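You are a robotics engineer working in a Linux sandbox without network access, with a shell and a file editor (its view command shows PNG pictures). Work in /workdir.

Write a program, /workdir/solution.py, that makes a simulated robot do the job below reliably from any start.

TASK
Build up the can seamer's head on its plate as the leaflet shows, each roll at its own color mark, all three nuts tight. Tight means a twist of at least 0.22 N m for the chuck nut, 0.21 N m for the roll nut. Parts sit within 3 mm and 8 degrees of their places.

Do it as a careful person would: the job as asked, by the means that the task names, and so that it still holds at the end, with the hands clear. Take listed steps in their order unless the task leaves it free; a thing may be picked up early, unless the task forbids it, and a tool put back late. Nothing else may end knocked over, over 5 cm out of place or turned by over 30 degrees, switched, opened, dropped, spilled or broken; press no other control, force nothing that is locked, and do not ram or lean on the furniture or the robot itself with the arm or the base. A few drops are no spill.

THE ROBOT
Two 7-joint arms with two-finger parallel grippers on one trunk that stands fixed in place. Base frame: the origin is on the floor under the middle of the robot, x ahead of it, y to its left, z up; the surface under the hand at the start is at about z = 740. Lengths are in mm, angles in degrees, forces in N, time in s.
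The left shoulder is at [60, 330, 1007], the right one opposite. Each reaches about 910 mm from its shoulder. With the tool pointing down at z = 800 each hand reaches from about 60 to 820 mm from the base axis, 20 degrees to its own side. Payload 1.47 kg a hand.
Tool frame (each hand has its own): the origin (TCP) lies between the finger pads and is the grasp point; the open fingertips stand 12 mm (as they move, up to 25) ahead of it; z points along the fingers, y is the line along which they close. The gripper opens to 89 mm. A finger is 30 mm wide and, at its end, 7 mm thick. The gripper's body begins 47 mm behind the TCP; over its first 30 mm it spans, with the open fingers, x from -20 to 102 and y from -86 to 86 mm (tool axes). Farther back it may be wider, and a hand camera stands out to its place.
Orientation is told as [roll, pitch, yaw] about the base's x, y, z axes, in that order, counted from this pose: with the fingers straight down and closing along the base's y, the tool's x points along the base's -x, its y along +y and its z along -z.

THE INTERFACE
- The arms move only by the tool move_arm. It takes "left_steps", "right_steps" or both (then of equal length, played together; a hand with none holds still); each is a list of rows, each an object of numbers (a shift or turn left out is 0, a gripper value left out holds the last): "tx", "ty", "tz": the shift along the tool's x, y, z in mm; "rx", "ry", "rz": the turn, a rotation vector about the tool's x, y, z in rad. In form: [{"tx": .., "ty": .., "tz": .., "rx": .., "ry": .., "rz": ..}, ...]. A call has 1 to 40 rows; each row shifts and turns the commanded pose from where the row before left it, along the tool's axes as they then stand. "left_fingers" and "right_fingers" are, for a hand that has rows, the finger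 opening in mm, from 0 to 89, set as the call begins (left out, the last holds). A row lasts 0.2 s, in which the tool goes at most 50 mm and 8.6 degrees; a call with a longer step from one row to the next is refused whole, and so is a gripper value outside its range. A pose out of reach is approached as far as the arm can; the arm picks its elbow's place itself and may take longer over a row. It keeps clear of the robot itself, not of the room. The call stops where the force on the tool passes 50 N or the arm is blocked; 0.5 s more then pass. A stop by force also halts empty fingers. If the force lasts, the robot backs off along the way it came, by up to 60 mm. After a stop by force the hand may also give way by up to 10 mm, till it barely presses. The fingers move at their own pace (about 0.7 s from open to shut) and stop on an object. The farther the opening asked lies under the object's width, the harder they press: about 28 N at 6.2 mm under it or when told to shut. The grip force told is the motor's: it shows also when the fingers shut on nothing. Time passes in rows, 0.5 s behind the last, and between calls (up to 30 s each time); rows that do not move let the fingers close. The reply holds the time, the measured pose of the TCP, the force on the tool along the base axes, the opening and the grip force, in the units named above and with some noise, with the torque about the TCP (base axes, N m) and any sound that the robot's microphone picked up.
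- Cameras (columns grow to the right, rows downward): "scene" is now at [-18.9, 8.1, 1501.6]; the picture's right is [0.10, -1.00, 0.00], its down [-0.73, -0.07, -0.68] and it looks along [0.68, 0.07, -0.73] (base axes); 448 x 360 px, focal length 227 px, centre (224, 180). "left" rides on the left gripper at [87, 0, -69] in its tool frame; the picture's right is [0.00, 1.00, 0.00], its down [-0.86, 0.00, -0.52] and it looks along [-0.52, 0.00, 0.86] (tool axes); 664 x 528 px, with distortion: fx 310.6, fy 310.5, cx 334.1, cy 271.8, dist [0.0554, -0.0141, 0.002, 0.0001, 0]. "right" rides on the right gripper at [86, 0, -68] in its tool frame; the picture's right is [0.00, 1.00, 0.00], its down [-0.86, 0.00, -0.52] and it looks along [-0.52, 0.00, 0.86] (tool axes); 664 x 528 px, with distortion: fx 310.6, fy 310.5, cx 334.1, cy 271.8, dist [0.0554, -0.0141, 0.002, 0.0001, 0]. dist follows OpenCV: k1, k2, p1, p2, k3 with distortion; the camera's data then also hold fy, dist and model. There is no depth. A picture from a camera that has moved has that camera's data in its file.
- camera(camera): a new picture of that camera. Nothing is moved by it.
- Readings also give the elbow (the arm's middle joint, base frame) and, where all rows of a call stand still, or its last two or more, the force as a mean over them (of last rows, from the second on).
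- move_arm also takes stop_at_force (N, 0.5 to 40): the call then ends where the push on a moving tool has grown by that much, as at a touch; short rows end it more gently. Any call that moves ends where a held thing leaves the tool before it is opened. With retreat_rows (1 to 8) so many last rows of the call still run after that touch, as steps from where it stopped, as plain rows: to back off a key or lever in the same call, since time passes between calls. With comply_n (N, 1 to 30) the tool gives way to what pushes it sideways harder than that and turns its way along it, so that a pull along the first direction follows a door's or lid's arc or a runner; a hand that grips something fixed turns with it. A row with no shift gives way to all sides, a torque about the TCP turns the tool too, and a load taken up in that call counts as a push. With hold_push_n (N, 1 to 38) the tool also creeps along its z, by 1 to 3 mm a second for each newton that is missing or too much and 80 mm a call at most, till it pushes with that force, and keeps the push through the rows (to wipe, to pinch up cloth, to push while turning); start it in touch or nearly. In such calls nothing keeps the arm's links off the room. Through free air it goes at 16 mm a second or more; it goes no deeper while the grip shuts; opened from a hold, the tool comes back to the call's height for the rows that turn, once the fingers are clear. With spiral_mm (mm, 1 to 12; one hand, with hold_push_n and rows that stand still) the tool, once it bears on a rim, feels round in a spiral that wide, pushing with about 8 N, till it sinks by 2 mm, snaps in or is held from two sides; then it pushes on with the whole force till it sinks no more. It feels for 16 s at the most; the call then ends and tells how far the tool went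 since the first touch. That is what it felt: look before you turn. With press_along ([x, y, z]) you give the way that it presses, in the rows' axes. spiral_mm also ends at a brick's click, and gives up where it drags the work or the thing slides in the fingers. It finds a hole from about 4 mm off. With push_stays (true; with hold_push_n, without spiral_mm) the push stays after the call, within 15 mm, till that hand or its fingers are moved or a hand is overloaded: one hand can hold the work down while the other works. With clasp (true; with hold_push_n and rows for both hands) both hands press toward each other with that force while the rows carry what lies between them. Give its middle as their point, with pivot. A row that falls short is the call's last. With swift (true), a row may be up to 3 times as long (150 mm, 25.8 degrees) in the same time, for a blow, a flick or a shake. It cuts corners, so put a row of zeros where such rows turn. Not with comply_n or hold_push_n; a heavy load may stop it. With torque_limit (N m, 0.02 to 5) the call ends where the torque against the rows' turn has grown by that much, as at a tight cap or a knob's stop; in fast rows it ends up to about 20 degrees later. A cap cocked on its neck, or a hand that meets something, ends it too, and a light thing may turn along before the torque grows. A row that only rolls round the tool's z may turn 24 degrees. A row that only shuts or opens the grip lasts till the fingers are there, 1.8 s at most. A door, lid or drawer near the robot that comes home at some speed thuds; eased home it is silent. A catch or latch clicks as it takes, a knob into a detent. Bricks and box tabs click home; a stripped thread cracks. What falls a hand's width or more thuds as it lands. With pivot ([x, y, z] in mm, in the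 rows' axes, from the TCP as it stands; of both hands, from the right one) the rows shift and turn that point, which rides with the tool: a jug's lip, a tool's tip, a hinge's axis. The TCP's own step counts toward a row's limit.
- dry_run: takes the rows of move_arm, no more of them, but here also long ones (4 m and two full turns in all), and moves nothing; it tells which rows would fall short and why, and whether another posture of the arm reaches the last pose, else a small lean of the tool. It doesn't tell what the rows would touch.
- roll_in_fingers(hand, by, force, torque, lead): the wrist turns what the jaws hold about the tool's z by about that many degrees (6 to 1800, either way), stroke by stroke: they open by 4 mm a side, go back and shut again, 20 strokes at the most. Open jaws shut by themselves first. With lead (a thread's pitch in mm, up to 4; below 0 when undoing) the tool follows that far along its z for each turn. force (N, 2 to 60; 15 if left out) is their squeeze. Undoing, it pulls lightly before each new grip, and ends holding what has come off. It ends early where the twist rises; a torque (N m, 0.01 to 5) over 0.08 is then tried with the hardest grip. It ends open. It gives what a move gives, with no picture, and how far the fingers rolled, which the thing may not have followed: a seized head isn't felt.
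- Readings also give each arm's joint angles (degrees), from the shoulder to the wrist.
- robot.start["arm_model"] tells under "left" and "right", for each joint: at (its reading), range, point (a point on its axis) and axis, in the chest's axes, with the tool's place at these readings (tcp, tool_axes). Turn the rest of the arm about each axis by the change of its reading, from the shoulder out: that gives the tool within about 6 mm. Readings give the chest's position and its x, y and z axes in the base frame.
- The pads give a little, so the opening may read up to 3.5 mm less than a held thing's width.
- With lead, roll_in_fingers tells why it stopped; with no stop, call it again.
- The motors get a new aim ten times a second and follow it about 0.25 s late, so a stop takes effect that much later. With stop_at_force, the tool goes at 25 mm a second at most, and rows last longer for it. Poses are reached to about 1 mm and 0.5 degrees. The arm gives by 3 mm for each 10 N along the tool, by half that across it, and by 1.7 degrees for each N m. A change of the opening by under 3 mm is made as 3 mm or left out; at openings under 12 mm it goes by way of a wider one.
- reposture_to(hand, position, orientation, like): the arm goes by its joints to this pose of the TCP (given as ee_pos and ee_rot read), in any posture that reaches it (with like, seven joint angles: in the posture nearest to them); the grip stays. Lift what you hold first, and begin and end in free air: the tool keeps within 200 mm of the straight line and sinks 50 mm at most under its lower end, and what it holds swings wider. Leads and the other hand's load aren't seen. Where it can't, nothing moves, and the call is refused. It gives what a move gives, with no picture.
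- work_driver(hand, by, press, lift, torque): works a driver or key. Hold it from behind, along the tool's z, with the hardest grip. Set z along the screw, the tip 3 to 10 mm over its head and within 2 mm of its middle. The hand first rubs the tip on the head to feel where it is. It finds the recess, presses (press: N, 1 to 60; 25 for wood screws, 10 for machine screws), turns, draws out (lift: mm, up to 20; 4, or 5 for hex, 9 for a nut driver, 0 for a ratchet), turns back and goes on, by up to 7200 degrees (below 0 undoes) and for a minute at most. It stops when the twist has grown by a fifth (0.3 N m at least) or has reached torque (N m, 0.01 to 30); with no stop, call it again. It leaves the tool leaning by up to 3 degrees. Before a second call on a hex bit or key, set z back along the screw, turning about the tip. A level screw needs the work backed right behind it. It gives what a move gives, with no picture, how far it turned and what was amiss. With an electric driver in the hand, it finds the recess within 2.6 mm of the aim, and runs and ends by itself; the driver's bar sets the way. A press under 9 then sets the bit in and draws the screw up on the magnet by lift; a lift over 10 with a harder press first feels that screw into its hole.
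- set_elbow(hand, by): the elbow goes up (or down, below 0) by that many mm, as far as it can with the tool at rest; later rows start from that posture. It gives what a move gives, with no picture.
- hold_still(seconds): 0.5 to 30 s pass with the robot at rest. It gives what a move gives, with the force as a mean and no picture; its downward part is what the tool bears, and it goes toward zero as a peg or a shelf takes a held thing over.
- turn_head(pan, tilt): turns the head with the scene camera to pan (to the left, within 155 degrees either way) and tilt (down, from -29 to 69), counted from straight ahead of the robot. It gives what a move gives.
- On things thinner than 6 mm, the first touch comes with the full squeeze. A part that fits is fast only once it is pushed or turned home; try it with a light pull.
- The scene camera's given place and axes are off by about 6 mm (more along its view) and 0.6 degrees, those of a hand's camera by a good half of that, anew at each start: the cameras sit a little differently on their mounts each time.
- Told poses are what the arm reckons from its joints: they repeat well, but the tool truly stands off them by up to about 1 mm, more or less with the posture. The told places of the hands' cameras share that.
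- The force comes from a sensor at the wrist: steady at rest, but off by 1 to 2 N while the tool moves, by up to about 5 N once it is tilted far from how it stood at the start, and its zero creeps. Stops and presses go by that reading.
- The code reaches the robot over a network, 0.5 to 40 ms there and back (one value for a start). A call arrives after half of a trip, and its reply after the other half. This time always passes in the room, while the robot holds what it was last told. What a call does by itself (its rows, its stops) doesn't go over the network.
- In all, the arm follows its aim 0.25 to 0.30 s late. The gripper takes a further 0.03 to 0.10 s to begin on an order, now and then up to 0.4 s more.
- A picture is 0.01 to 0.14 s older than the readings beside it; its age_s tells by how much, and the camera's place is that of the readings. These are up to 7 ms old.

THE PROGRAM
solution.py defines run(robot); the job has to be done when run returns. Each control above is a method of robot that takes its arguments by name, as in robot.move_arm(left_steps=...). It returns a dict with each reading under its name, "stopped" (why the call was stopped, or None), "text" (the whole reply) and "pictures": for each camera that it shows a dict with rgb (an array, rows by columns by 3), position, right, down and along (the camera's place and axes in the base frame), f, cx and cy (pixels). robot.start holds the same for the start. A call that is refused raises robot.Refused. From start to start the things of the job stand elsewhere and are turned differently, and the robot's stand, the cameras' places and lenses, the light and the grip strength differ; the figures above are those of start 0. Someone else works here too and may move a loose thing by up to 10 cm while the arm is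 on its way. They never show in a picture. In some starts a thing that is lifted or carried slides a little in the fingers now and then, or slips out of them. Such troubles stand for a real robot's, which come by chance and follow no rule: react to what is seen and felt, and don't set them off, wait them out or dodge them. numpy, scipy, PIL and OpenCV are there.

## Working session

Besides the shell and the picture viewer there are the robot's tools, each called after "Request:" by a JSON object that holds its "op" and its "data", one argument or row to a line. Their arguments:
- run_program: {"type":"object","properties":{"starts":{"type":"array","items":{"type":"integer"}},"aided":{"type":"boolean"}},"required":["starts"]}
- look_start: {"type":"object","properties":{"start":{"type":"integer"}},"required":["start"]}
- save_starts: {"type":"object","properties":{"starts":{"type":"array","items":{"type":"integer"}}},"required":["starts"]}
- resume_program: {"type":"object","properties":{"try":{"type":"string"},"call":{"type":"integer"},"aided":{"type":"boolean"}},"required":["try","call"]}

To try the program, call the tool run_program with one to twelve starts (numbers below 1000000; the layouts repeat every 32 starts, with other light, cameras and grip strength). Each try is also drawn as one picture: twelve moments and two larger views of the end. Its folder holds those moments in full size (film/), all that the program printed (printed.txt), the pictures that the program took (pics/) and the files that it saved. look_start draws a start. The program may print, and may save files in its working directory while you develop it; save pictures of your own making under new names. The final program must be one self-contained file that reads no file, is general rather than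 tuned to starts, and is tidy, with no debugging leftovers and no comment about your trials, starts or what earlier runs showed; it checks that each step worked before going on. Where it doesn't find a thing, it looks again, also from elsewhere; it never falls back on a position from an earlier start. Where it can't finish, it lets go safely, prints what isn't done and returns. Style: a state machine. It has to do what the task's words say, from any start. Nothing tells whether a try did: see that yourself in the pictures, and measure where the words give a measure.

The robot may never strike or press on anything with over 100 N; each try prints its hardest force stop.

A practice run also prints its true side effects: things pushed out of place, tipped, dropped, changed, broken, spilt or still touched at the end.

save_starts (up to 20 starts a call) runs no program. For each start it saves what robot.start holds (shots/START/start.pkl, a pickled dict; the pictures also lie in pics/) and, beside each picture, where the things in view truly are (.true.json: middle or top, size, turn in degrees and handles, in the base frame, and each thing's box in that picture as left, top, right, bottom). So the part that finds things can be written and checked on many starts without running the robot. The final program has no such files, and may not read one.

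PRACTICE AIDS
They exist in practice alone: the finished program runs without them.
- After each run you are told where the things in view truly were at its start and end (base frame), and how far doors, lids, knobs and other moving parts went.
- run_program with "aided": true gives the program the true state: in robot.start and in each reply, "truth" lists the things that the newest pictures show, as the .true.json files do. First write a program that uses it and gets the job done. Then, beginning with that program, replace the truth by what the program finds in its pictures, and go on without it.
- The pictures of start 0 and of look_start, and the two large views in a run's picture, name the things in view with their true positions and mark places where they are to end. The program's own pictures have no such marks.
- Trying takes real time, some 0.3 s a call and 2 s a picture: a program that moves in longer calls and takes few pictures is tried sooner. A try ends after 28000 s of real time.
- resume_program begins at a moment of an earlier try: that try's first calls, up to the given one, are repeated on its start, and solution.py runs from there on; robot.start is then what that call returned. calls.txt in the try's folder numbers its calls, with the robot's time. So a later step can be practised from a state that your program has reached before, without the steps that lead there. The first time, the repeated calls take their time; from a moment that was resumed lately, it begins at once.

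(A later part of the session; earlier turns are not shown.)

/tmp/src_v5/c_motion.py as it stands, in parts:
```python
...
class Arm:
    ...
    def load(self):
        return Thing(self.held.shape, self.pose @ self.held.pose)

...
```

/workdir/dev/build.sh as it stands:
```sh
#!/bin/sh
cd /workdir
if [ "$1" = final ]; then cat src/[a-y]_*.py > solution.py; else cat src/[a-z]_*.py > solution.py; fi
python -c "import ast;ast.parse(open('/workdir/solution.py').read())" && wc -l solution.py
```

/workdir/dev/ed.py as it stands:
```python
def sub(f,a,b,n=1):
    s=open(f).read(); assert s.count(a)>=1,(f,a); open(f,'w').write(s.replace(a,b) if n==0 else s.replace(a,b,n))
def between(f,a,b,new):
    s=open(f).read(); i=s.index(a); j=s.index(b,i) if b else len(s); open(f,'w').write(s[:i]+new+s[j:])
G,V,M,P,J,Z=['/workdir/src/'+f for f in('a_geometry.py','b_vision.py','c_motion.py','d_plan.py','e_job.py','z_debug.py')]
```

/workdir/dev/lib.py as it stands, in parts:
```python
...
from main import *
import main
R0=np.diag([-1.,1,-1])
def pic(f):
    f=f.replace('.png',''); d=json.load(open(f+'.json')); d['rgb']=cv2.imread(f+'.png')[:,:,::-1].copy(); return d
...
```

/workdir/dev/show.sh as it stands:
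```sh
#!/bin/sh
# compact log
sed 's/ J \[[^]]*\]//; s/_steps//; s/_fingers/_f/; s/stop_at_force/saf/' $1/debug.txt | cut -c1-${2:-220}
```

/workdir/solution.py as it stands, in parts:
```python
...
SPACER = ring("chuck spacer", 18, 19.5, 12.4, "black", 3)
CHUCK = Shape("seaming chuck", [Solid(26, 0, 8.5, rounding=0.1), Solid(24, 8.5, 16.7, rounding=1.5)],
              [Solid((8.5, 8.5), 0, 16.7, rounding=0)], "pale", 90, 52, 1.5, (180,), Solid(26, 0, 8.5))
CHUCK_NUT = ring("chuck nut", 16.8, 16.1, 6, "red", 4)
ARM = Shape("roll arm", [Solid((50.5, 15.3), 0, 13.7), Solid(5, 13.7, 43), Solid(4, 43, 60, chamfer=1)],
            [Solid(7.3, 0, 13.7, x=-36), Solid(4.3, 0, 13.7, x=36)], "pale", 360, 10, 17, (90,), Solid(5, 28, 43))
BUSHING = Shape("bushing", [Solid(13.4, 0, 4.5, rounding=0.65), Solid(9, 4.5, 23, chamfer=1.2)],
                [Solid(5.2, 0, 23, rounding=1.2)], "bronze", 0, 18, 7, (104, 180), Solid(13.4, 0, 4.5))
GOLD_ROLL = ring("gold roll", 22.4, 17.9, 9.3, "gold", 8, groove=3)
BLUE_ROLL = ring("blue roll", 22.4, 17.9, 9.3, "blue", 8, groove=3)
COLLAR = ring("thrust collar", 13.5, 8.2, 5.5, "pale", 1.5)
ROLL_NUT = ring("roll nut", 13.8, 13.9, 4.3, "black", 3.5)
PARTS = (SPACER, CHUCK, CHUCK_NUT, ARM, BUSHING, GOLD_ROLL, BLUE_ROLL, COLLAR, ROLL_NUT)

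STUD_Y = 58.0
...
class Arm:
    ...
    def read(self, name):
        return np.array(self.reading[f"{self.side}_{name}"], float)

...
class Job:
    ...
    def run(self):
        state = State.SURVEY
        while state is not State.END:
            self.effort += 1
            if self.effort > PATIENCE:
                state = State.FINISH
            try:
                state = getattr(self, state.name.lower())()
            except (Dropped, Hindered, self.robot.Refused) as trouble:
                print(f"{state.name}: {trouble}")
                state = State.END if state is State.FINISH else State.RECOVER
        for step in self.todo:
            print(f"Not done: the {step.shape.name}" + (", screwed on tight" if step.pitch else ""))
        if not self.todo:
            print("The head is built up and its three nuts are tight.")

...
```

```bash
cd /workdir; ls runs/022_start160; dev/show.sh runs/022_start160 260 | awk '/^TIGHTEN roll nut/{n++} n>=6' | head -40; python - <<'E'
import pickle
R,F=pickle.load(open('/workdir/runs/022_start160/rec.pkl','rb'))
for n,k,o in R[::-1]:
    if n=='camera':
        for t in o['truth']:
            if 'nut' in t['name']: print(t)
        break
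for n,k,o in R[::-1]:
    if n=='roll_in_fingers': print(o['text'][:1500]); break
E
```

```text
calls.txt
debug.txt
film
film.png
pics
printed.txt
rec.pkl
solution.py
TIGHTEN roll nut #305 t1062
    #306 t1068 glide<travel r {'right': 26, 'right_f': 39.6} [639.4, -48.2, 881.5] [0.0, -0.2, -154.0] w 39.6 F [1.0, 0.2, -0.8] T [-0.04, 0.15, 0.02]  
    #307 t1070 feel_to<tighten r {'right': 8, 'saf': 8} [639.7, -47.9, 857.8] [0.0, -0.2, -154.0] w 39.6 F [0.7, 0.5, -0.8] T [-0.07, 0.09, 0.0]  
    #308 t1083 tighten<run r {'by': 598.5590148572846, 'force': 15, 'torque': 0.26, 'lead': 1.25} [639.9, -48.0, 857.7] [-0.2, -0.3, 174.4] w 42.0 F [0.3, 0.6, -1.0] T [-0.09, 0.04, 0.02] the twist at the wrist rose to the torque asked for {'fingers rolled': 2
    #309 t1084 set_f<feel_twist r {'right': 1, 'right_fingers': 0.0} [639.9, -48.0, 857.7] [-0.2, -0.3, 174.5] w 28.0 F [0.6, 0.4, -0.9] T [-0.05, 0.08, 0.03]  
    #310 t1084 feel_twist<_tw r {'right': 2} [639.8, -48.0, 857.7] [-0.2, -0.3, 173.4] w 28.0 F [0.7, 0.4, -0.6] T [-0.09, 0.11, 0.11]  
    #311 t1086 feel_twist<_tw r {'right': 2} [639.9, -48.0, 857.7] [-0.2, -0.3, 172.6] w 28.0 F [0.4, 0.4, -0.5] T [-0.1, 0.03, 0.22]  
    #312 t1086 feel_twist<_tw r {'right': 2} [639.8, -48.0, 857.7] [-0.2, -0.3, 171.8] w 28.0 F [0.6, 0.3, -0.4] T [-0.08, 0.06, 0.25]  
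    #313 t1087 feel_twist<_tw r {'right': 2} [639.8, -48.0, 857.7] [-0.2, -0.3, 170.7] w 28.0 F [0.7, 0.5, -0.6] T [-0.14, 0.09, 0.28]  
    #314 t1088 feel_twist<_tw r {'right': 2} [639.8, -48.0, 857.7] [-0.2, -0.3, 169.8] w 28.0 F [0.8, 0.8, -0.7] T [-0.13, 0.06, 0.25]  
    #315 t1089 feel_twist<_tw r {'right': 2} [639.8, -48.0, 857.7] [-0.2, -0.3, 168.9] w 28.0 F [0.4, 0.5, -0.9] T [-0.1, 0.05, 0.24]  
    #316 t1090 feel_twist<_tw r {'right': 2} [639.8, -48.0, 857.7] [-0.1, -0.2, 167.9] w 28.0 F [0.5, 0.6, -0.6] T [-0.12, 0.09, 0.23]  
    #317 t1091 feel_twist<_tw r {'right': 2} [639.8, -48.0, 857.7] [-0.1, -0.2, 166.6] w 28.0 F [0.8, 0.6, -0.7] T [-0.12, 0.11, 0.21]  
    #318 t1092 feel_twist<_tw r {'right': 2} [639.8, -48.0, 857.7] [-0.1, -0.2, 165.5] w 28.0 F [0.7, 0.4, -0.6] T [-0.09, 0.09, 0.22]  
    #319 t1093 feel_twist<_tw r {'right': 2} [639.8, -48.0, 857.7] [-0.1, -0.2, 164.5] w 28.0 F [0.6, 0.5, -1.0] T [-0.1, 0.07, 0.2]  
    #320 t1094 feel_twist<_tw r {'right': 2} [639.7, -48.0, 857.7] [-0.1, -0.2, 163.7] w 28.0 F [0.2, 0.4, -0.7] T [-0.09, 0.01, 0.19]  
    #321 t1095 feel_twist<_tw r {'right': 2} [639.7, -48.0, 857.7] [-0.1, -0.2, 162.5] w 28.0 F [0.3, 0.4, -0.8] T [-0.06, 0.05, 0.17]  
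    #322 t1096 feel_twist<_tw r {'right': 2} [639.7, -48.0, 857.7] [-0.1, -0.2, 161.6] w 28.0 F [0.6, 0.6, -0.9] T [-0.12, 0.1, 0.18]  
    #323 t1097 feel_twist<_tw r {'right': 2} [639.7, -48.0, 857.7] [-0.1, -0.2, 160.7] w 27.6 F [0.7, 0.4, -0.6] T [-0.06, 0.12, 0.15]  
    #324 t1098 feel_twist<_tw r {'right': 2} [639.7, -48.0, 857.7] [-0.1, -0.2, 159.5] w 27.6 F [0.5, 0.6, -0.3] T [-0.1, 0.07, 0.14]  
    #325 t1099 set_f<feel_twist r {'right': 1, 'right_fingers': 39.6} [639.7, -48.0, 857.7] [-0.1, -0.2, 159.3] w 40.0 F [0.8, 0.8, -0.4] T [-0.12, 0.12, 0.01]  
  twist 0.260
CHECK roll nut #325 t1099
    #326 t1101 rise<see_post r {'right': 5} [640.1, -48.4, 881.4] [-0.1, -0.2, 159.3] w 40.0 F [0.4, 0.3, -0.6] T [-0.06, 0.04, 0.02]  
    #327 t1102 set_f<see_post r {'right': 1, 'right_fingers': 89.0} [640.1, -48.5, 881.4] [-0.1, -0.2, 159.3] w 88.8 F [0.4, 0.3, -0.5] T [-0.06, 0.05, 0.02]  
  plate sup 0.67 [0.09 0.73]
  post #328 sup 0.56 [-0.31 -0.52  0.77]
CHOOSE  #328 t1102
FINISH  #328 t1102
    #329 t1106 glide<travel r {'right': 15, 'right_f': 89.0} [589.8, -409.2, 1000.6] [-0.2, -0.1, 124.9] w 88.8 F [0.6, 1.0, -1.0] T [-0.16, 0.08, 0.01]  
{'name': 'chuck nut', 'centre': [640.0, 10.0, 828.0], 'size': [34.0, 34.0, 16.0], 'yaw': -22.0, 'tilt': 0, 'foot_top_z': [820.0, 836.0]}
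{'name': 'roll nut', 'centre': [640.0, 68.0, 836.0], 'size': [28.0, 28.0, 14.0], 'yaw': -105.0, 'tilt': 0, 'foot_top_z': [829.0, 843.0]}
{'name': 'roll nut', 'centre': [640.0, -48.0, 836.0], 'size': [28.0, 28.0, 14.0], 'yaw': -44.0, 'tilt': 0, 'foot_top_z': [829.0, 843.0]}
clock: 1082.6
left_ee_pos: [590.4, 430.8, 1001.6]
left_ee_rot: [0.1, 0.0, -178.3]
left_wrist_force: [-0.7, 0.7, 0.2]
left_mean force: [-0.75, 0.63, 0.25]
left_wrist_torque: [-0.11, -0.1, 0.0]
left_gripper_width: 88.3
left_grasp_force: 0.0
left_joint angles: [-5.3, 12.5, -6.2, 95.8, 1.5, 71.8, -10.2]
left_elbow: [173.0, 346.0, 1282.1]
right_ee_pos: [639.9, -48.0, 857.7]
right_ee_rot: [-0.2, -0.3, 174.4]
right_wrist_force: [0.3, 0.6, -1.0]
right_mean force: [0.41, 0.44, -0.93]
right_wrist_torque: [-0.09, 0.04, 0.02]
right_gripper_width: 42.0
right_grasp_force: 0.0
right_joint angles: [24.5, 40.5, 1.9, 77.3, -1.1, 62.4, 32.0]
right_elbow: [269.1, -232.9, 1196.1]
chest position: [0.0, -0.1, 1006.9]
chest axes: [[1.0, 0.0, 0.0], [0.0, 1.0, 0.0], [0.0, 0.0, 1.0]]
head pan, tilt: [-0.7, 47.7]
fingers rolled: 21.0
strokes: 2
stopped: the twist at the wrist rose to the torque asked for
```

```bash
cd /workdir; dev/build.sh final; python - <<'E'
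import ast,re,collections
s=open('solution.py').read(); t=ast.parse(s)
words=collections.Counter(re.findall(r'[A-Za-z_]\w*',s))
names=set()
for n in ast.walk(t):
    if isinstance(n,(ast.FunctionDef,ast.ClassDef)): names.add(n.name)
    if isinstance(n,ast.alias): names.add((n.asname or n.name))
    if isinstance(n,ast.Name) and isinstance(n.ctx,ast.Store): names.add(n.id)
    if isinstance(n,ast.Attribute) and isinstance(n.ctx,ast.Store): names.add(n.attr)
print('once:',[n for n in names if words[n]<2])
for f in ast.walk(t):
    if isinstance(f,ast.FunctionDef):
        loads={n.id for n in ast.walk(f) if isinstance(n,ast.Name) and isinstance(n.ctx,ast.Load)}
        st={n.id for n in ast.walk(f) if isinstance(n,ast.Name) and isinstance(n.ctx,ast.Store)}|{a.arg for a in f.args.args}
        u=st-loads-{'_','self'}
        if u: print(f.name,u)
E
awk 'length>120{print FNR": "length}' solution.py; grep -n "open(\|pickle\|truth\|debug\|print" solution.py; python --version
```

```text
1654 solution.py
once: ['recover', 'approach', 'PARTS', 'finish', 'tighten', 'choose', 'pick', 'check', 'search', 'fit']
1228:                print(f"{state.name}: {trouble}")
1231:            print(f"Not done: the {step.shape.name}" + (", screwed on tight" if step.pitch else ""))
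1233:            print("The head is built up and its three nuts are tight.")
Python 3.13.15
```

```bash
cd /workdir/dev; python - <<'E'
from ed import *
sub(G,'PARTS = (SPACER, CHUCK, CHUCK_NUT, ARM, BUSHING, GOLD_ROLL, BLUE_ROLL, COLLAR, ROLL_NUT)\n','')
sub('/workdir/dev/lib.py','import main\n','import main\nPARTS = (SPACER, CHUCK, CHUCK_NUT, ARM, BUSHING, GOLD_ROLL, BLUE_ROLL, COLLAR, ROLL_NUT)\n')
sub(J,'except (Dropped, Hindered, self.robot.Refused) as trouble:','except (Dropped, Hindered, self.robot.Refused, cv2.error, np.linalg.LinAlgError) as trouble:')
E
./build.sh final; cd ..; rm -rf /tmp/src_v6; cp -r src /tmp/src_v6; md5sum solution.py
```

```text
1653 solution.py
663591a7411936168bf56de0d8c53dbb  solution.py
```

Request:
{"op": "run_program", "data": {
  "starts": [16,17,18,19,20,21,22,23,24,25,26,27]
}}

```text
start 16: the program ran to its end; ended at 1150 s after 331 calls; force stops 0; side effects: none; picture: runs/023_start16/film.png
truly, at the start (base frame, mm): chuck spacer middle [763.0, 264.0, 749.0], turned 130.0 degrees; seaming chuck middle [855.0, -200.0, 748.0], turned -39.0 degrees; roll arm middle [691.0, 507.0, 770.0], turned -108.0 degrees; bronze bushing middle [598.0, 310.0, 751.0], turned 75.0 degrees; gold seaming roll middle [617.0, -58.0, 748.0], turned 124.0 degrees; thrust collar middle [768.0, 193.0, 744.0], turned 15.0 degrees; roll arm middle [673.0, -232.0, 770.0], turned 108.0 degrees; bronze bushing middle [497.0, 108.0, 751.0], turned -57.0 degrees; blue seaming roll middle [720.0, 360.0, 748.0], turned -171.0 degrees; thrust collar middle [487.0, -99.0, 744.0], turned -143.0 degrees; chuck nut middle [548.0, -61.0, 748.0], turned 10.0 degrees; roll nut middle [695.0, 423.0, 747.0], turned 179.0 degrees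; roll nut middle [570.0, -293.0, 747.0], turned -110.0 degrees
truly, at the end (base frame, mm): chuck spacer middle [640.0, 110.0, 793.0], turned 117.0 degrees; seaming chuck middle [640.0, 110.0, 811.0], turned 1.0 degrees; roll arm middle [640.0, 168.0, 814.0], turned -91.0 degrees; gold seaming roll middle [640.0, 168.0, 811.0], turned -146.0 degrees; thrust collar middle [640.0, 168.0, 825.0], turned 15.0 degrees; roll arm middle [640.0, 52.0, 814.0], turned -91.0 degrees; blue seaming roll middle [640.0, 52.0, 811.0], turned 128.0 degrees; thrust collar middle [639.0, 52.0, 825.0], turned -133.0 degrees; chuck nut middle [640.0, 110.0, 828.0], turned 11.0 degrees; roll nut middle [640.0, 168.0, 836.0], turned 147.0 degrees; roll nut middle [640.0, 52.0, 836.0], turned -92.0 degrees
PICK: the fingers missed the seaming chuck
The head is built up and its three nuts are tight.

start 17: the program ran to its end; ended at 1061 s after 303 calls; force stops 0; side effects: none; picture: runs/023_start17/film.png
truly, at the start (base frame, mm): chuck spacer middle [724.0, 122.0, 749.0], turned -102.0 degrees; seaming chuck middle [586.0, -232.0, 748.0], turned 97.0 degrees; roll arm middle [466.0, 334.0, 770.0], turned -168.0 degrees; bronze bushing middle [737.0, 370.0, 751.0], turned -121.0 degrees; gold seaming roll middle [605.0, -131.0, 748.0], turned 61.0 degrees; thrust collar middle [564.0, 123.0, 744.0], turned 103.0 degrees; roll arm middle [749.0, -116.0, 770.0], turned 125.0 degrees; bronze bushing middle [649.0, -300.0, 751.0], turned 96.0 degrees; blue seaming roll middle [648.0, 251.0, 748.0], turned 2.0 degrees; thrust collar middle [745.0, -349.0, 744.0], turned 81.0 degrees; chuck nut middle [475.0, -175.0, 748.0], turned -170.0 degrees;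 roll nut middle [552.0, 398.0, 747.0], turned 177.0 degrees; roll nut middle [679.0, -193.0, 747.0], turned 132.0 degrees
truly, at the end (base frame, mm): seaming chuck middle [640.0, 10.0, 811.0], turned 90.0 degrees; roll arm middle [640.0, 68.0, 814.0], turned -91.0 degrees; gold seaming roll middle [640.0, 67.0, 811.0], turned 61.0 degrees; thrust collar middle [640.0, 68.0, 825.0], turned 102.0 degrees; roll arm middle [640.0, -48.0, 814.0], turned -91.0 degrees; blue seaming roll middle [639.0, -49.0, 811.0], turned -49.0 degrees; thrust collar middle [640.0, -48.0, 825.0], turned 110.0 degrees; chuck nut middle [640.0, 10.0, 828.0], turned -176.0 degrees; roll nut middle [640.0, 68.0, 836.0], turned 135.0 degrees; roll nut middle [640.0, -48.0, 836.0], turned 131.0 degrees
The head is built up and its three nuts are tight.

start 18: the program ran to its end; ended at 1399 s after 414 calls; force stops 0; side effects: none; picture: runs/023_start18/film.png
truly, at the start (base frame, mm): chuck spacer middle [564.0, 374.0, 749.0], turned -144.0 degrees; seaming chuck middle [695.0, -378.0, 748.0], turned -7.0 degrees; roll arm middle [440.0, 47.0, 770.0], turned 108.0 degrees; bronze bushing middle [589.0, 159.0, 751.0], turned 67.0 degrees; gold seaming roll middle [691.0, -288.0, 748.0], turned 14.0 degrees; thrust collar middle [872.0, 359.0, 744.0], turned 126.0 degrees; roll arm middle [776.0, 28.0, 770.0], turned -177.0 degrees; bronze bushing middle [432.0, -122.0, 751.0], turned -66.0 degrees; blue seaming roll middle [753.0, 231.0, 748.0], turned 170.0 degrees; thrust collar middle [654.0, -173.0, 744.0], turned 102.0 degrees; chuck nut middle [497.0, -62.0, 748.0], turned 87.0 degrees; roll nut middle [485.0, 291.0, 747.0], turned -161.0 degrees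; roll nut middle [602.0, -278.0, 747.0], turned -158.0 degrees
truly, at the end (base frame, mm): seaming chuck middle [640.0, 10.0, 811.0], turned 1.0 degrees; roll arm middle [640.0, 68.0, 814.0], turned -91.0 degrees; gold seaming roll middle [640.0, 67.0, 811.0], turned 73.0 degrees; thrust collar middle [640.0, -48.0, 825.0], turned 55.0 degrees; roll arm middle [640.0, -48.0, 814.0], turned -91.0 degrees; blue seaming roll middle [639.0, -48.0, 811.0], turned 119.0 degrees; thrust collar middle [640.0, 67.0, 825.0], turned 122.0 degrees; chuck nut middle [640.0, 10.0, 828.0], turned 69.0 degrees; roll nut middle [640.0, 68.0, 836.0], turned 166.0 degrees; roll nut middle [640.0, -48.0, 836.0], turned -150.0 degrees
FIT: the chuck nut slipped out
PICK: the roll arm slipped out
The head is built up and its three nuts are tight.

start 19: the program ran to its end; ended at 1087 s after 314 calls; force stops 0; side effects: none; picture: runs/023_start19/film.png
truly, at the start (base frame, mm): chuck spacer middle [696.0, -144.0, 749.0], turned 12.0 degrees; seaming chuck middle [688.0, 145.0, 748.0], turned -125.0 degrees; roll arm middle [590.0, 376.0, 770.0], turned -81.0 degrees; bronze bushing middle [591.0, 139.0, 751.0], turned -86.0 degrees; gold seaming roll middle [613.0, -200.0, 748.0], turned -130.0 degrees; thrust collar middle [593.0, 223.0, 744.0], turned -35.0 degrees; roll arm middle [446.0, 12.0, 770.0], turned 68.0 degrees; bronze bushing middle [719.0, -87.0, 751.0], turned -109.0 degrees; blue seaming roll middle [693.0, 234.0, 748.0], turned -107.0 degrees; thrust collar middle [636.0, -131.0, 744.0], turned -4.0 degrees; chuck nut middle [451.0, -323.0, 748.0], turned 153.0 degrees; roll nut middle [530.0, 179.0, 747.0], turned -79.0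 degrees; roll nut middle [762.0, -368.0, 747.0], turned 149.0 degrees
truly, at the end (base frame, mm): seaming chuck middle [640.0, 10.0, 811.0], turned -91.0 degrees; roll arm middle [640.0, 68.0, 814.0], turned -91.0 degrees; gold seaming roll middle [640.0, 68.0, 811.0], turned -80.0 degrees; thrust collar middle [640.0, 68.0, 825.0], turned -45.0 degrees; roll arm middle [640.0, -48.0, 814.0], turned -91.0 degrees; blue seaming roll middle [640.0, -48.0, 811.0], turned -157.0 degrees; thrust collar middle [640.0, -48.0, 825.0], turned 6.0 degrees; chuck nut middle [640.0, 10.0, 828.0], turned 168.0 degrees; roll nut middle [640.0, 68.0, 836.0], turned -100.0 degrees
The head is built up and its three nuts are tight.

start 20: the program ran to its end; ended at 1343 s after 373 calls; force stops 0; side effects: none; picture: runs/023_start20/film.png
truly, at the start (base frame, mm): chuck spacer middle [523.0, -21.0, 749.0], turned -145.0 degrees; seaming chuck middle [749.0, 115.0, 748.0], turned 98.0 degrees; roll arm middle [470.0, 291.0, 770.0], turned -167.0 degrees; bronze bushing middle [756.0, 264.0, 751.0], turned 68.0 degrees; gold seaming roll middle [746.0, -132.0, 748.0], turned -117.0 degrees; thrust collar middle [785.0, 328.0, 744.0], turned -154.0 degrees; roll arm middle [663.0, -15.0, 770.0], turned 73.0 degrees; bronze bushing middle [495.0, 122.0, 751.0], turned 143.0 degrees; blue seaming roll middle [650.0, 248.0, 748.0], turned 79.0 degrees; thrust collar middle [774.0, 36.0, 744.0], turned -92.0 degrees; chuck nut middle [556.0, -201.0, 748.0], turned 8.0 degrees; roll nut middle [568.0, 257.0, 747.0], turned 73.0 degrees; roll nut middle [547.0, -283.0, 747.0], turned 78.0 degrees
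truly, at the end (base frame, mm): chuck spacer middle [640.0, 110.0, 793.0], turned -125.0 degrees; seaming chuck middle [640.0, 110.0, 811.0], turned 90.0 degrees; roll arm middle [640.0, 168.0, 814.0], turned -91.0 degrees; gold seaming roll middle [639.0, 169.0, 811.0], turned -117.0 degrees; roll arm middle [640.0, 52.0, 814.0], turned -91.0 degrees; blue seaming roll middle [640.0, 52.0, 811.0], turned 69.0 degrees; thrust collar middle [640.0, 52.0, 825.0], turned -30.0 degrees; chuck nut middle [640.0, 110.0, 828.0], turned 5.0 degrees; roll nut middle [640.0, 168.0, 836.0], turned 46.0 degrees; roll nut middle [640.0, 52.0, 836.0], turned 96.0 degrees
PICK: the bushing slipped out
SET_DOWN: the thrust collar slipped out
The head is built up and its three nuts are tight.

start 21: the program ran to its end; ended at 1086 s after 310 calls; force stops 0; side effects: none; picture: runs/023_start21/film.png
truly, at the start (base frame, mm): chuck spacer middle [484.0, 186.0, 749.0], turned -160.0 degrees; seaming chuck middle [477.0, 2.0, 748.0], turned 173.0 degrees; roll arm middle [573.0, 171.0, 770.0], turned 85.0 degrees; bronze bushing middle [751.0, 287.0, 751.0], turned 33.0 degrees; gold seaming roll middle [686.0, -120.0, 748.0], turned 99.0 degrees; thrust collar middle [731.0, 193.0, 744.0], turned -168.0 degrees; roll arm middle [604.0, -143.0, 770.0], turned -32.0 degrees; bronze bushing middle [773.0, -124.0, 751.0], turned -86.0 degrees; blue seaming roll middle [656.0, 284.0, 748.0], turned 44.0 degrees; thrust collar middle [570.0, -246.0, 744.0], turned 32.0 degrees; chuck nut middle [477.0, -251.0, 748.0], turned 164.0 degrees; roll nut middle [570.0, 303.0, 747.0], turned -30.0 degrees; roll nut middle [779.0, -239.0, 747.0], turned 21.0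 degrees
truly, at the end (base frame, mm): seaming chuck middle [640.0, 10.0, 811.0], turned 179.0 degrees; roll arm middle [640.0, 68.0, 814.0], turned -91.0 degrees; gold seaming roll middle [640.0, 68.0, 811.0], turned 127.0 degrees; thrust collar middle [640.0, 68.0, 825.0], turned -178.0 degrees; roll arm middle [640.0, -48.0, 814.0], turned -91.0 degrees; blue seaming roll middle [639.0, -48.0, 811.0], turned -17.0 degrees; thrust collar middle [640.0, -48.0, 825.0], turned 41.0 degrees; chuck nut middle [640.0, 10.0, 828.0], turned 167.0 degrees; roll nut middle [640.0, 68.0, 836.0], turned -62.0 degrees; roll nut middle [640.0, -48.0, 836.0], turned 30.0 degrees
The head is built up and its three nuts are tight.

start 22: the program ran to its end; ended at 1084 s after 313 calls; force stops 0; side effects: none; picture: runs/023_start22/film.png
truly, at the start (base frame, mm): chuck spacer middle [578.0, 275.0, 749.0], turned 55.0 degrees; seaming chuck middle [416.0, -43.0, 748.0], turned -83.0 degrees; roll arm middle [679.0, 237.0, 770.0], turned -86.0 degrees; bronze bushing middle [529.0, 99.0, 751.0], turned -119.0 degrees; gold seaming roll middle [671.0, -86.0, 748.0], turned 119.0 degrees; thrust collar middle [790.0, 179.0, 744.0], turned -13.0 degrees; roll arm middle [569.0, -260.0, 770.0], turned 121.0 degrees; bronze bushing middle [461.0, 104.0, 751.0], turned -14.0 degrees; blue seaming roll middle [773.0, 393.0, 748.0], turned -59.0 degrees; thrust collar middle [750.0, 100.0, 744.0], turned 146.0 degrees; chuck nut middle [455.0, 37.0, 748.0], turned 76.0 degrees; roll nut middle [530.0, 410.0, 747.0], turned 126.0 degrees; roll nut middle [710.0, -211.0, 747.0], turned -69.0 degrees
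truly, at the end (base frame, mm): chuck spacer middle [640.0, 110.0, 793.0], turned 68.0 degrees; seaming chuck middle [640.0, 110.0, 811.0], turned -90.0 degrees; roll arm middle [640.0, 168.0, 814.0], turned -91.0 degrees; gold seaming roll middle [640.0, 168.0, 811.0], turned 78.0 degrees; thrust collar middle [640.0, 52.0, 825.0], turned -13.0 degrees; roll arm middle [640.0, 52.0, 814.0], turned -91.0 degrees; blue seaming roll middle [639.0, 53.0, 811.0], turned -130.0 degrees; thrust collar middle [640.0, 168.0, 825.0], turned 145.0 degrees; chuck nut middle [640.0, 110.0, 828.0], turned 81.0 degrees; roll nut middle [640.0, 168.0, 836.0], turned 83.0 degrees; roll nut middle [640.0, 52.0, 836.0], turned -60.0 degrees
The head is built up and its three nuts are tight.

start 23: the program ran to its end; ended at 1221 s after 357 calls; force stops 0; side effects: none; picture: runs/023_start23/film.png
truly, at the start (base frame, mm): chuck spacer middle [498.0, 117.0, 749.0], turned 3.0 degrees; seaming chuck middle [629.0, -313.0, 748.0], turned 110.0 degrees; roll arm middle [511.0, 428.0, 770.0], turned 20.0 degrees; bronze bushing middle [527.0, 299.0, 751.0], turned -125.0 degrees; gold seaming roll middle [741.0, -134.0, 748.0], turned -105.0 degrees; thrust collar middle [607.0, 318.0, 744.0], turned 27.0 degrees; roll arm middle [518.0, -64.0, 770.0], turned 12.0 degrees; bronze bushing middle [832.0, -148.0, 751.0], turned -134.0 degrees; blue seaming roll middle [700.0, 284.0, 748.0], turned -22.0 degrees; thrust collar middle [731.0, -16.0, 744.0], turned 113.0 degrees; chuck nut middle [637.0, -211.0, 748.0], turned 72.0 degrees; roll nut middle [621.0, 423.0, 747.0], turned -39.0 degrees; roll nut middle [712.0, -249.0, 747.0], turned -98.0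 degrees
truly, at the end (base frame, mm): chuck spacer middle [640.0, 110.0, 793.0], turned 8.0 degrees; seaming chuck middle [640.0, 109.0, 811.0], turned 180.0 degrees; roll arm middle [640.0, 168.0, 814.0], turned -91.0 degrees; gold seaming roll middle [640.0, 168.0, 811.0], turned -106.0 degrees; roll arm middle [640.0, 52.0, 814.0], turned -91.0 degrees; blue seaming roll middle [639.0, 53.0, 811.0], turned -84.0 degrees; thrust collar middle [640.0, 52.0, 825.0], turned 122.0 degrees; chuck nut middle [640.0, 110.0, 828.0], turned 118.0 degrees; roll nut middle [640.0, 52.0, 836.0], turned -81.0 degrees
PICK: the fingers missed the chuck spacer
FIT: the chuck nut slipped out
The head is built up and its three nuts are tight.

start 24: the program ran to its end; ended at 1141 s after 332 calls; force stops 0; side effects: none; picture: runs/023_start24/film.png
truly, at the start (base frame, mm): chuck spacer middle [540.0, 141.0, 749.0], turned 112.0 degrees; seaming chuck middle [442.0, -245.0, 748.0], turned 178.0 degrees; roll arm middle [542.0, 320.0, 770.0], turned -110.0 degrees; bronze bushing middle [673.0, 142.0, 751.0], turned 65.0 degrees; gold seaming roll middle [636.0, -219.0, 748.0], turned -95.0 degrees; thrust collar middle [650.0, 300.0, 744.0], turned 23.0 degrees; roll arm middle [754.0, -43.0, 770.0], turned -111.0 degrees; bronze bushing middle [797.0, -330.0, 751.0], turned 103.0 degrees; blue seaming roll middle [780.0, 254.0, 748.0], turned 96.0 degrees; thrust collar middle [423.0, -28.0, 744.0], turned 30.0 degrees; chuck nut middle [634.0, -330.0, 748.0], turned -105.0 degrees; roll nut middle [782.0, 175.0, 747.0], turned -71.0 degrees; roll nut middle [540.0, -392.0, 747.0], turned 31.0 degrees
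truly, at the end (base frame, mm): seaming chuck middle [640.0, -40.0, 811.0], turned 180.0 degrees; roll arm middle [640.0, 18.0, 814.0], turned -91.0 degrees; gold seaming roll middle [639.0, 18.0, 811.0], turned -46.0 degrees; thrust collar middle [640.0, -98.0, 825.0], turned -10.0 degrees; roll arm middle [640.0, -98.0, 814.0], turned -91.0 degrees; blue seaming roll middle [640.0, -99.0, 811.0], turned 55.0 degrees; thrust collar middle [639.0, 18.0, 825.0], turned 26.0 degrees; chuck nut middle [640.0, -40.0, 828.0], turned -92.0 degrees; roll nut middle [640.0, -98.0, 836.0], turned -108.0 degrees; roll nut middle [640.0, 18.0, 836.0], turned 59.0 degrees
PICK: the thrust collar slipped out
The head is built up and its three nuts are tight.

start 25: the program ran to its end; ended at 1262 s after 368 calls; force stops 0; side effects: none; picture: runs/023_start25/film.png
truly, at the start (base frame, mm): chuck spacer middle [746.0, 417.0, 749.0], turned -35.0 degrees; seaming chuck middle [619.0, -163.0, 748.0], turned 96.0 degrees; roll arm middle [498.0, 87.0, 770.0], turned -47.0 degrees; bronze bushing middle [664.0, 148.0, 751.0], turned -124.0 degrees; gold seaming roll middle [691.0, -142.0, 748.0], turned -94.0 degrees; thrust collar middle [538.0, 282.0, 744.0], turned 88.0 degrees; roll arm middle [751.0, 15.0, 770.0], turned -5.0 degrees; bronze bushing middle [548.0, -95.0, 751.0], turned 166.0 degrees; blue seaming roll middle [539.0, 199.0, 748.0], turned 32.0 degrees; thrust collar middle [779.0, -114.0, 744.0], turned -145.0 degrees; chuck nut middle [517.0, -180.0, 748.0], turned 76.0 degrees; roll nut middle [688.0, 211.0, 747.0], turned -114.0 degrees; roll nut middle [476.0, -286.0, 747.0], turned -45.0 degrees
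truly, at the end (base frame, mm): seaming chuck middle [640.0, 10.0, 811.0], turned 90.0 degrees; roll arm middle [640.0, 68.0, 814.0], turned -91.0 degrees; gold seaming roll middle [639.0, 68.0, 811.0], turned -54.0 degrees; thrust collar middle [640.0, 68.0, 825.0], turned 58.0 degrees; roll arm middle [640.0, -48.0, 814.0], turned -91.0 degrees; blue seaming roll middle [640.0, -48.0, 811.0], turned -9.0 degrees; thrust collar middle [640.0, -48.0, 825.0], turned -156.0 degrees; chuck nut middle [640.0, 10.0, 828.0], turned 65.0 degrees; roll nut middle [640.0, 68.0, 836.0], turned -136.0 degrees
The head is built up and its three nuts are tight.

start 26: the program ran to its end; ended at 1129 s after 327 calls; force stops 0; side effects: none; picture: runs/023_start26/film.png
truly, at the start (base frame, mm): chuck spacer middle [579.0, 250.0, 749.0], turned 13.0 degrees; seaming chuck middle [440.0, -69.0, 748.0], turned 48.0 degrees; roll arm middle [751.0, 478.0, 770.0], turned 60.0 degrees; bronze bushing middle [467.0, 90.0, 751.0], turned -47.0 degrees; gold seaming roll middle [752.0, -101.0, 748.0], turned 101.0 degrees; thrust collar middle [654.0, 238.0, 744.0], turned -117.0 degrees; roll arm middle [534.0, -284.0, 770.0], turned 98.0 degrees; bronze bushing middle [682.0, -68.0, 751.0], turned -150.0 degrees; blue seaming roll middle [694.0, 326.0, 748.0], turned 35.0 degrees; thrust collar middle [532.0, 52.0, 744.0], turned 86.0 degrees; chuck nut middle [623.0, -35.0, 748.0], turned -100.0 degrees; roll nut middle [469.0, 329.0, 747.0], turned -8.0 degrees; roll nut middle [803.0, -201.0, 747.0], turned -114.0 degrees
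truly, at the end (base frame, mm): chuck spacer middle [640.0, 110.0, 793.0], turned 3.0 degrees; seaming chuck middle [640.0, 110.0, 811.0], turned 91.0 degrees; roll arm middle [640.0, 168.0, 814.0], turned -91.0 degrees; gold seaming roll middle [639.0, 168.0, 811.0], turned 104.0 degrees; thrust collar middle [639.0, 52.0, 825.0], turned -138.0 degrees; roll arm middle [640.0, 52.0, 814.0], turned -91.0 degrees; blue seaming roll middle [639.0, 52.0, 811.0], turned -25.0 degrees; chuck nut middle [640.0, 110.0, 828.0], turned -106.0 degrees; roll nut middle [640.0, 52.0, 836.0], turned -86.0 degrees
The head is built up and its three nuts are tight.

start 27: the program ran to its end; ended at 1439 s after 426 calls; force stops 0; side effects: none; picture: runs/023_start27/film.png
truly, at the start (base frame, mm): chuck spacer middle [747.0, 98.0, 749.0], turned -178.0 degrees; seaming chuck middle [716.0, -286.0, 748.0], turned 75.0 degrees; bronze bushing middle [531.0, 258.0, 751.0], turned 179.0 degrees; gold seaming roll middle [719.0, -59.0, 748.0], turned -12.0 degrees; thrust collar middle [799.0, 361.0, 744.0], turned 80.0 degrees; roll arm middle [484.0, 11.0, 770.0], turned 36.0 degrees; bronze bushing middle [511.0, -265.0, 751.0], turned -164.0 degrees; blue seaming roll middle [701.0, 270.0, 748.0], turned -42.0 degrees; thrust collar middle [699.0, -135.0, 744.0], turned -108.0 degrees; chuck nut middle [452.0, -184.0, 748.0], turned -126.0 degrees; roll nut middle [554.0, 469.0, 747.0], turned -166.0 degrees; roll nut middle [579.0, -268.0, 747.0], turned -19.0 degrees
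truly, at the end (base frame, mm): seaming chuck middle [640.0, 60.0, 811.0], turned -179.0 degrees; roll arm middle [640.0, 2.0, 814.0], turned -91.0 degrees; gold seaming roll middle [640.0, 118.0, 811.0], turned 60.0 degrees; thrust collar middle [640.0, 2.0, 825.0], turned 59.0 degrees; roll arm middle [640.0, 118.0, 814.0], turned -91.0 degrees; blue seaming roll middle [641.0, 2.0, 811.0], turned -93.0 degrees; thrust collar middle [639.0, 118.0, 825.0], turned -90.0 degrees; chuck nut middle [640.0, 60.0, 828.0], turned -129.0 degrees; roll nut middle [640.0, 118.0, 836.0], turned 143.0 degrees; roll nut middle [640.0, 2.0, 836.0], turned -10.0 degrees
PICK: the seaming chuck slipped out
PICK: the fingers missed the seaming chuck
PICK: the seaming chuck slipped out
The head is built up and its three nuts are tight.
```

```bash
cd /workdir; ls runs/023_start19 runs/023_start19/film; tail -5 runs/023_start19/calls.txt | cut -c1-200; cat > dev/ends.py <<'E'
import sys,glob,json,cv2,numpy as np
ims=[]
for run in sys.argv[1:]:
    f=sorted(glob.glob(run+'/pics/*.png'),key=lambda f:int(f.split('/')[-1].split('_')[0]))[-1]
    im=cv2.imread(f); im=cv2.resize(im[:470,20:644],(468,352),interpolation=cv2.INTER_AREA)
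    cv2.putText(im,run.split('start')[-1],(4,22),0,.8,(0,255,255),2); ims.append(im)
while len(ims)%4: ims.append(ims[0]*0)
cv2.imwrite('/workdir/pics/a.png',np.vstack([np.hstack(ims[i:i+4]) for i in range(0,len(ims),4)]))
E
python dev/ends.py runs/023_*
```

```text
runs/023_start19:
calls.txt
film
film.png
pics
printed.txt
solution.py

runs/023_start19/film:
00_0s.png
01_23s.png
02_51s.png
03_77s.png
04_134s.png
05_176s.png
06_214s.png
07_393s.png
08_493s.png
09_612s.png
10_849s.png
11_1087s.png
310 1080.7 s move_arm
311 1082.3 s move_arm
312 1083.4 s move_arm
313 1083.5 s camera
314 1087.2 s move_arm
```

View /workdir/pics/a.png

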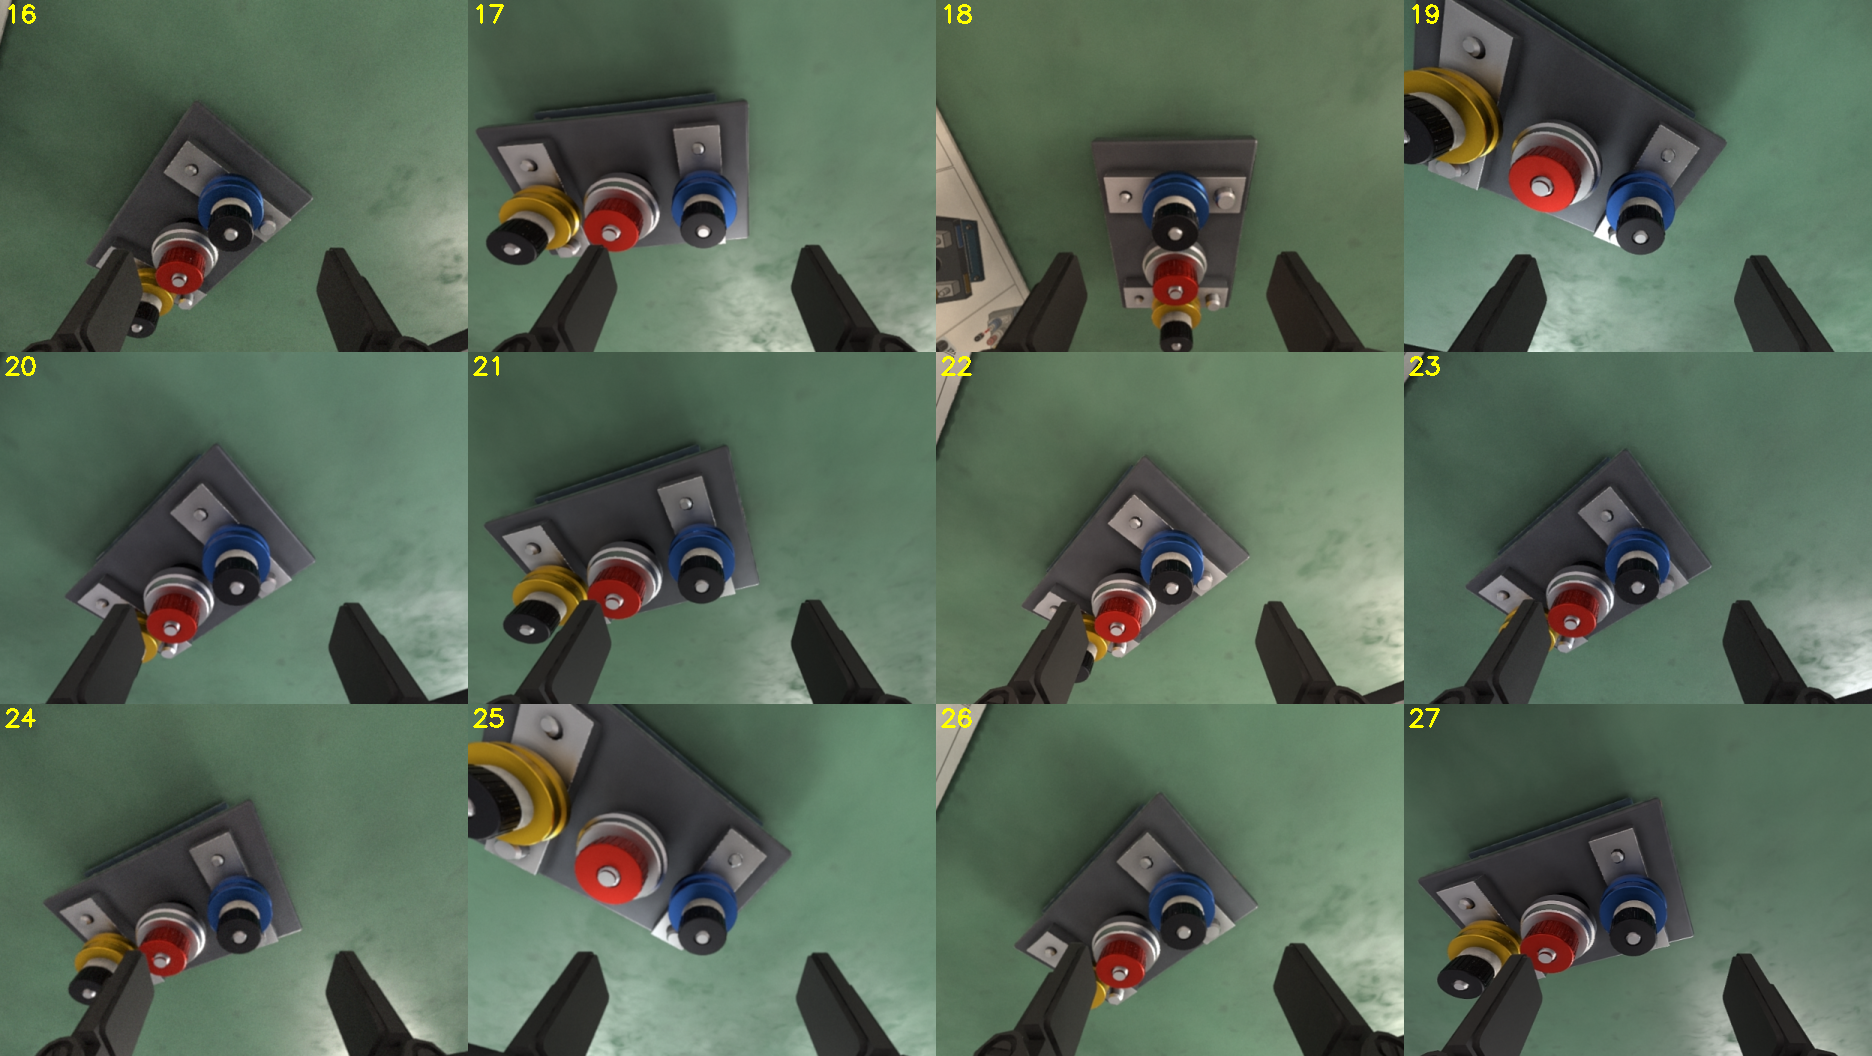

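View /workdir/runs/023_start23/film.png

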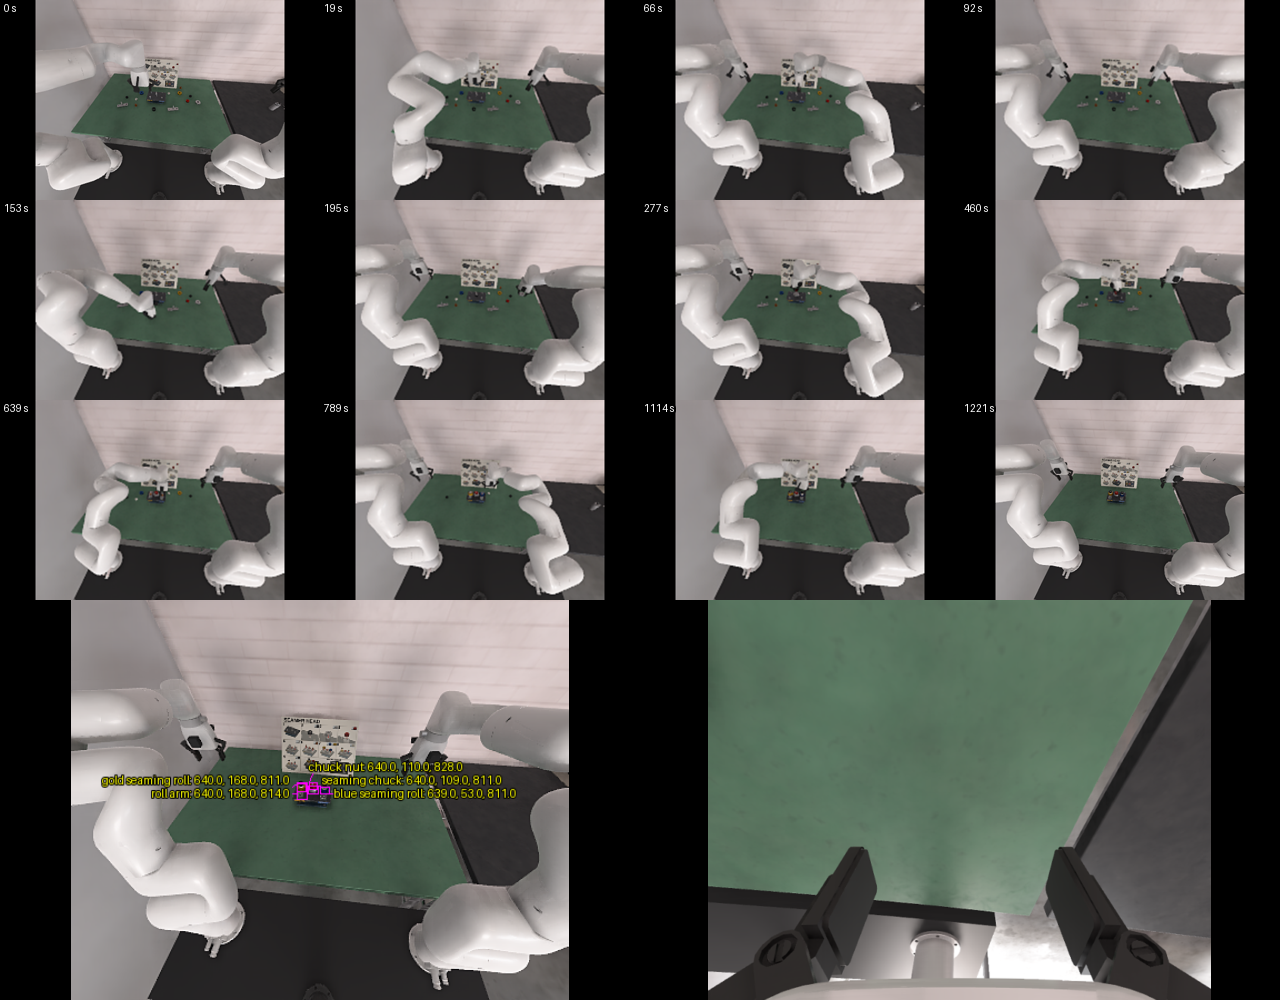

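```bash
cd /workdir; cat > dev/ends2.py <<'E'
import sys,glob,json,cv2,numpy as np
def files(run): return sorted(glob.glob(run+'/pics/*.png'),key=lambda f:int(f.split('/')[-1].split('_')[0]))
ims=[]
for s in (23,26):
    fs=files('runs/023_start%d'%s)
    for f in fs[-5:-1]:
        im=cv2.resize(cv2.imread(f)[:470,20:644],(468,352),interpolation=cv2.INTER_AREA); cv2.putText(im,'%d %s'%(s,f.split('/')[-1][:-4]),(4,22),0,.7,(0,255,255),2); ims.append(im)
top=np.vstack([np.hstack(ims[i:i+4]) for i in (0,4)])
ims=[]
for s in range(16,28):
    f=[f for f in files('runs/023_start%d'%s) if 'left' in f and '/000_' not in f][0]
    d=json.load(open(f[:-4]+'.json')); y={16:110,17:10,18:10,19:10,20:110,21:10,22:110,23:110,24:-40,25:10,26:110,27:60}[s]
    p=np.array([600,y,780.])-d['position']; c=np.array([p@d['right'],p@d['down']])/(p@d['along'])*d['f']+[d['cx'],d['cy']]
    M=cv2.getRotationMatrix2D(tuple(c),0,1.15); M[:,2]+=np.array([156,130])-c
    im=cv2.warpAffine(cv2.imread(f),M,(312,260),flags=cv2.INTER_CUBIC); cv2.putText(im,str(s),(4,22),0,.7,(0,255,255),2); ims.append(im)
cv2.imwrite('/workdir/pics/a.png',np.vstack([top]+[np.hstack(ims[i:i+6]) for i in (0,6)]))
E
python dev/ends2.py
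```

```text
(no output)
```

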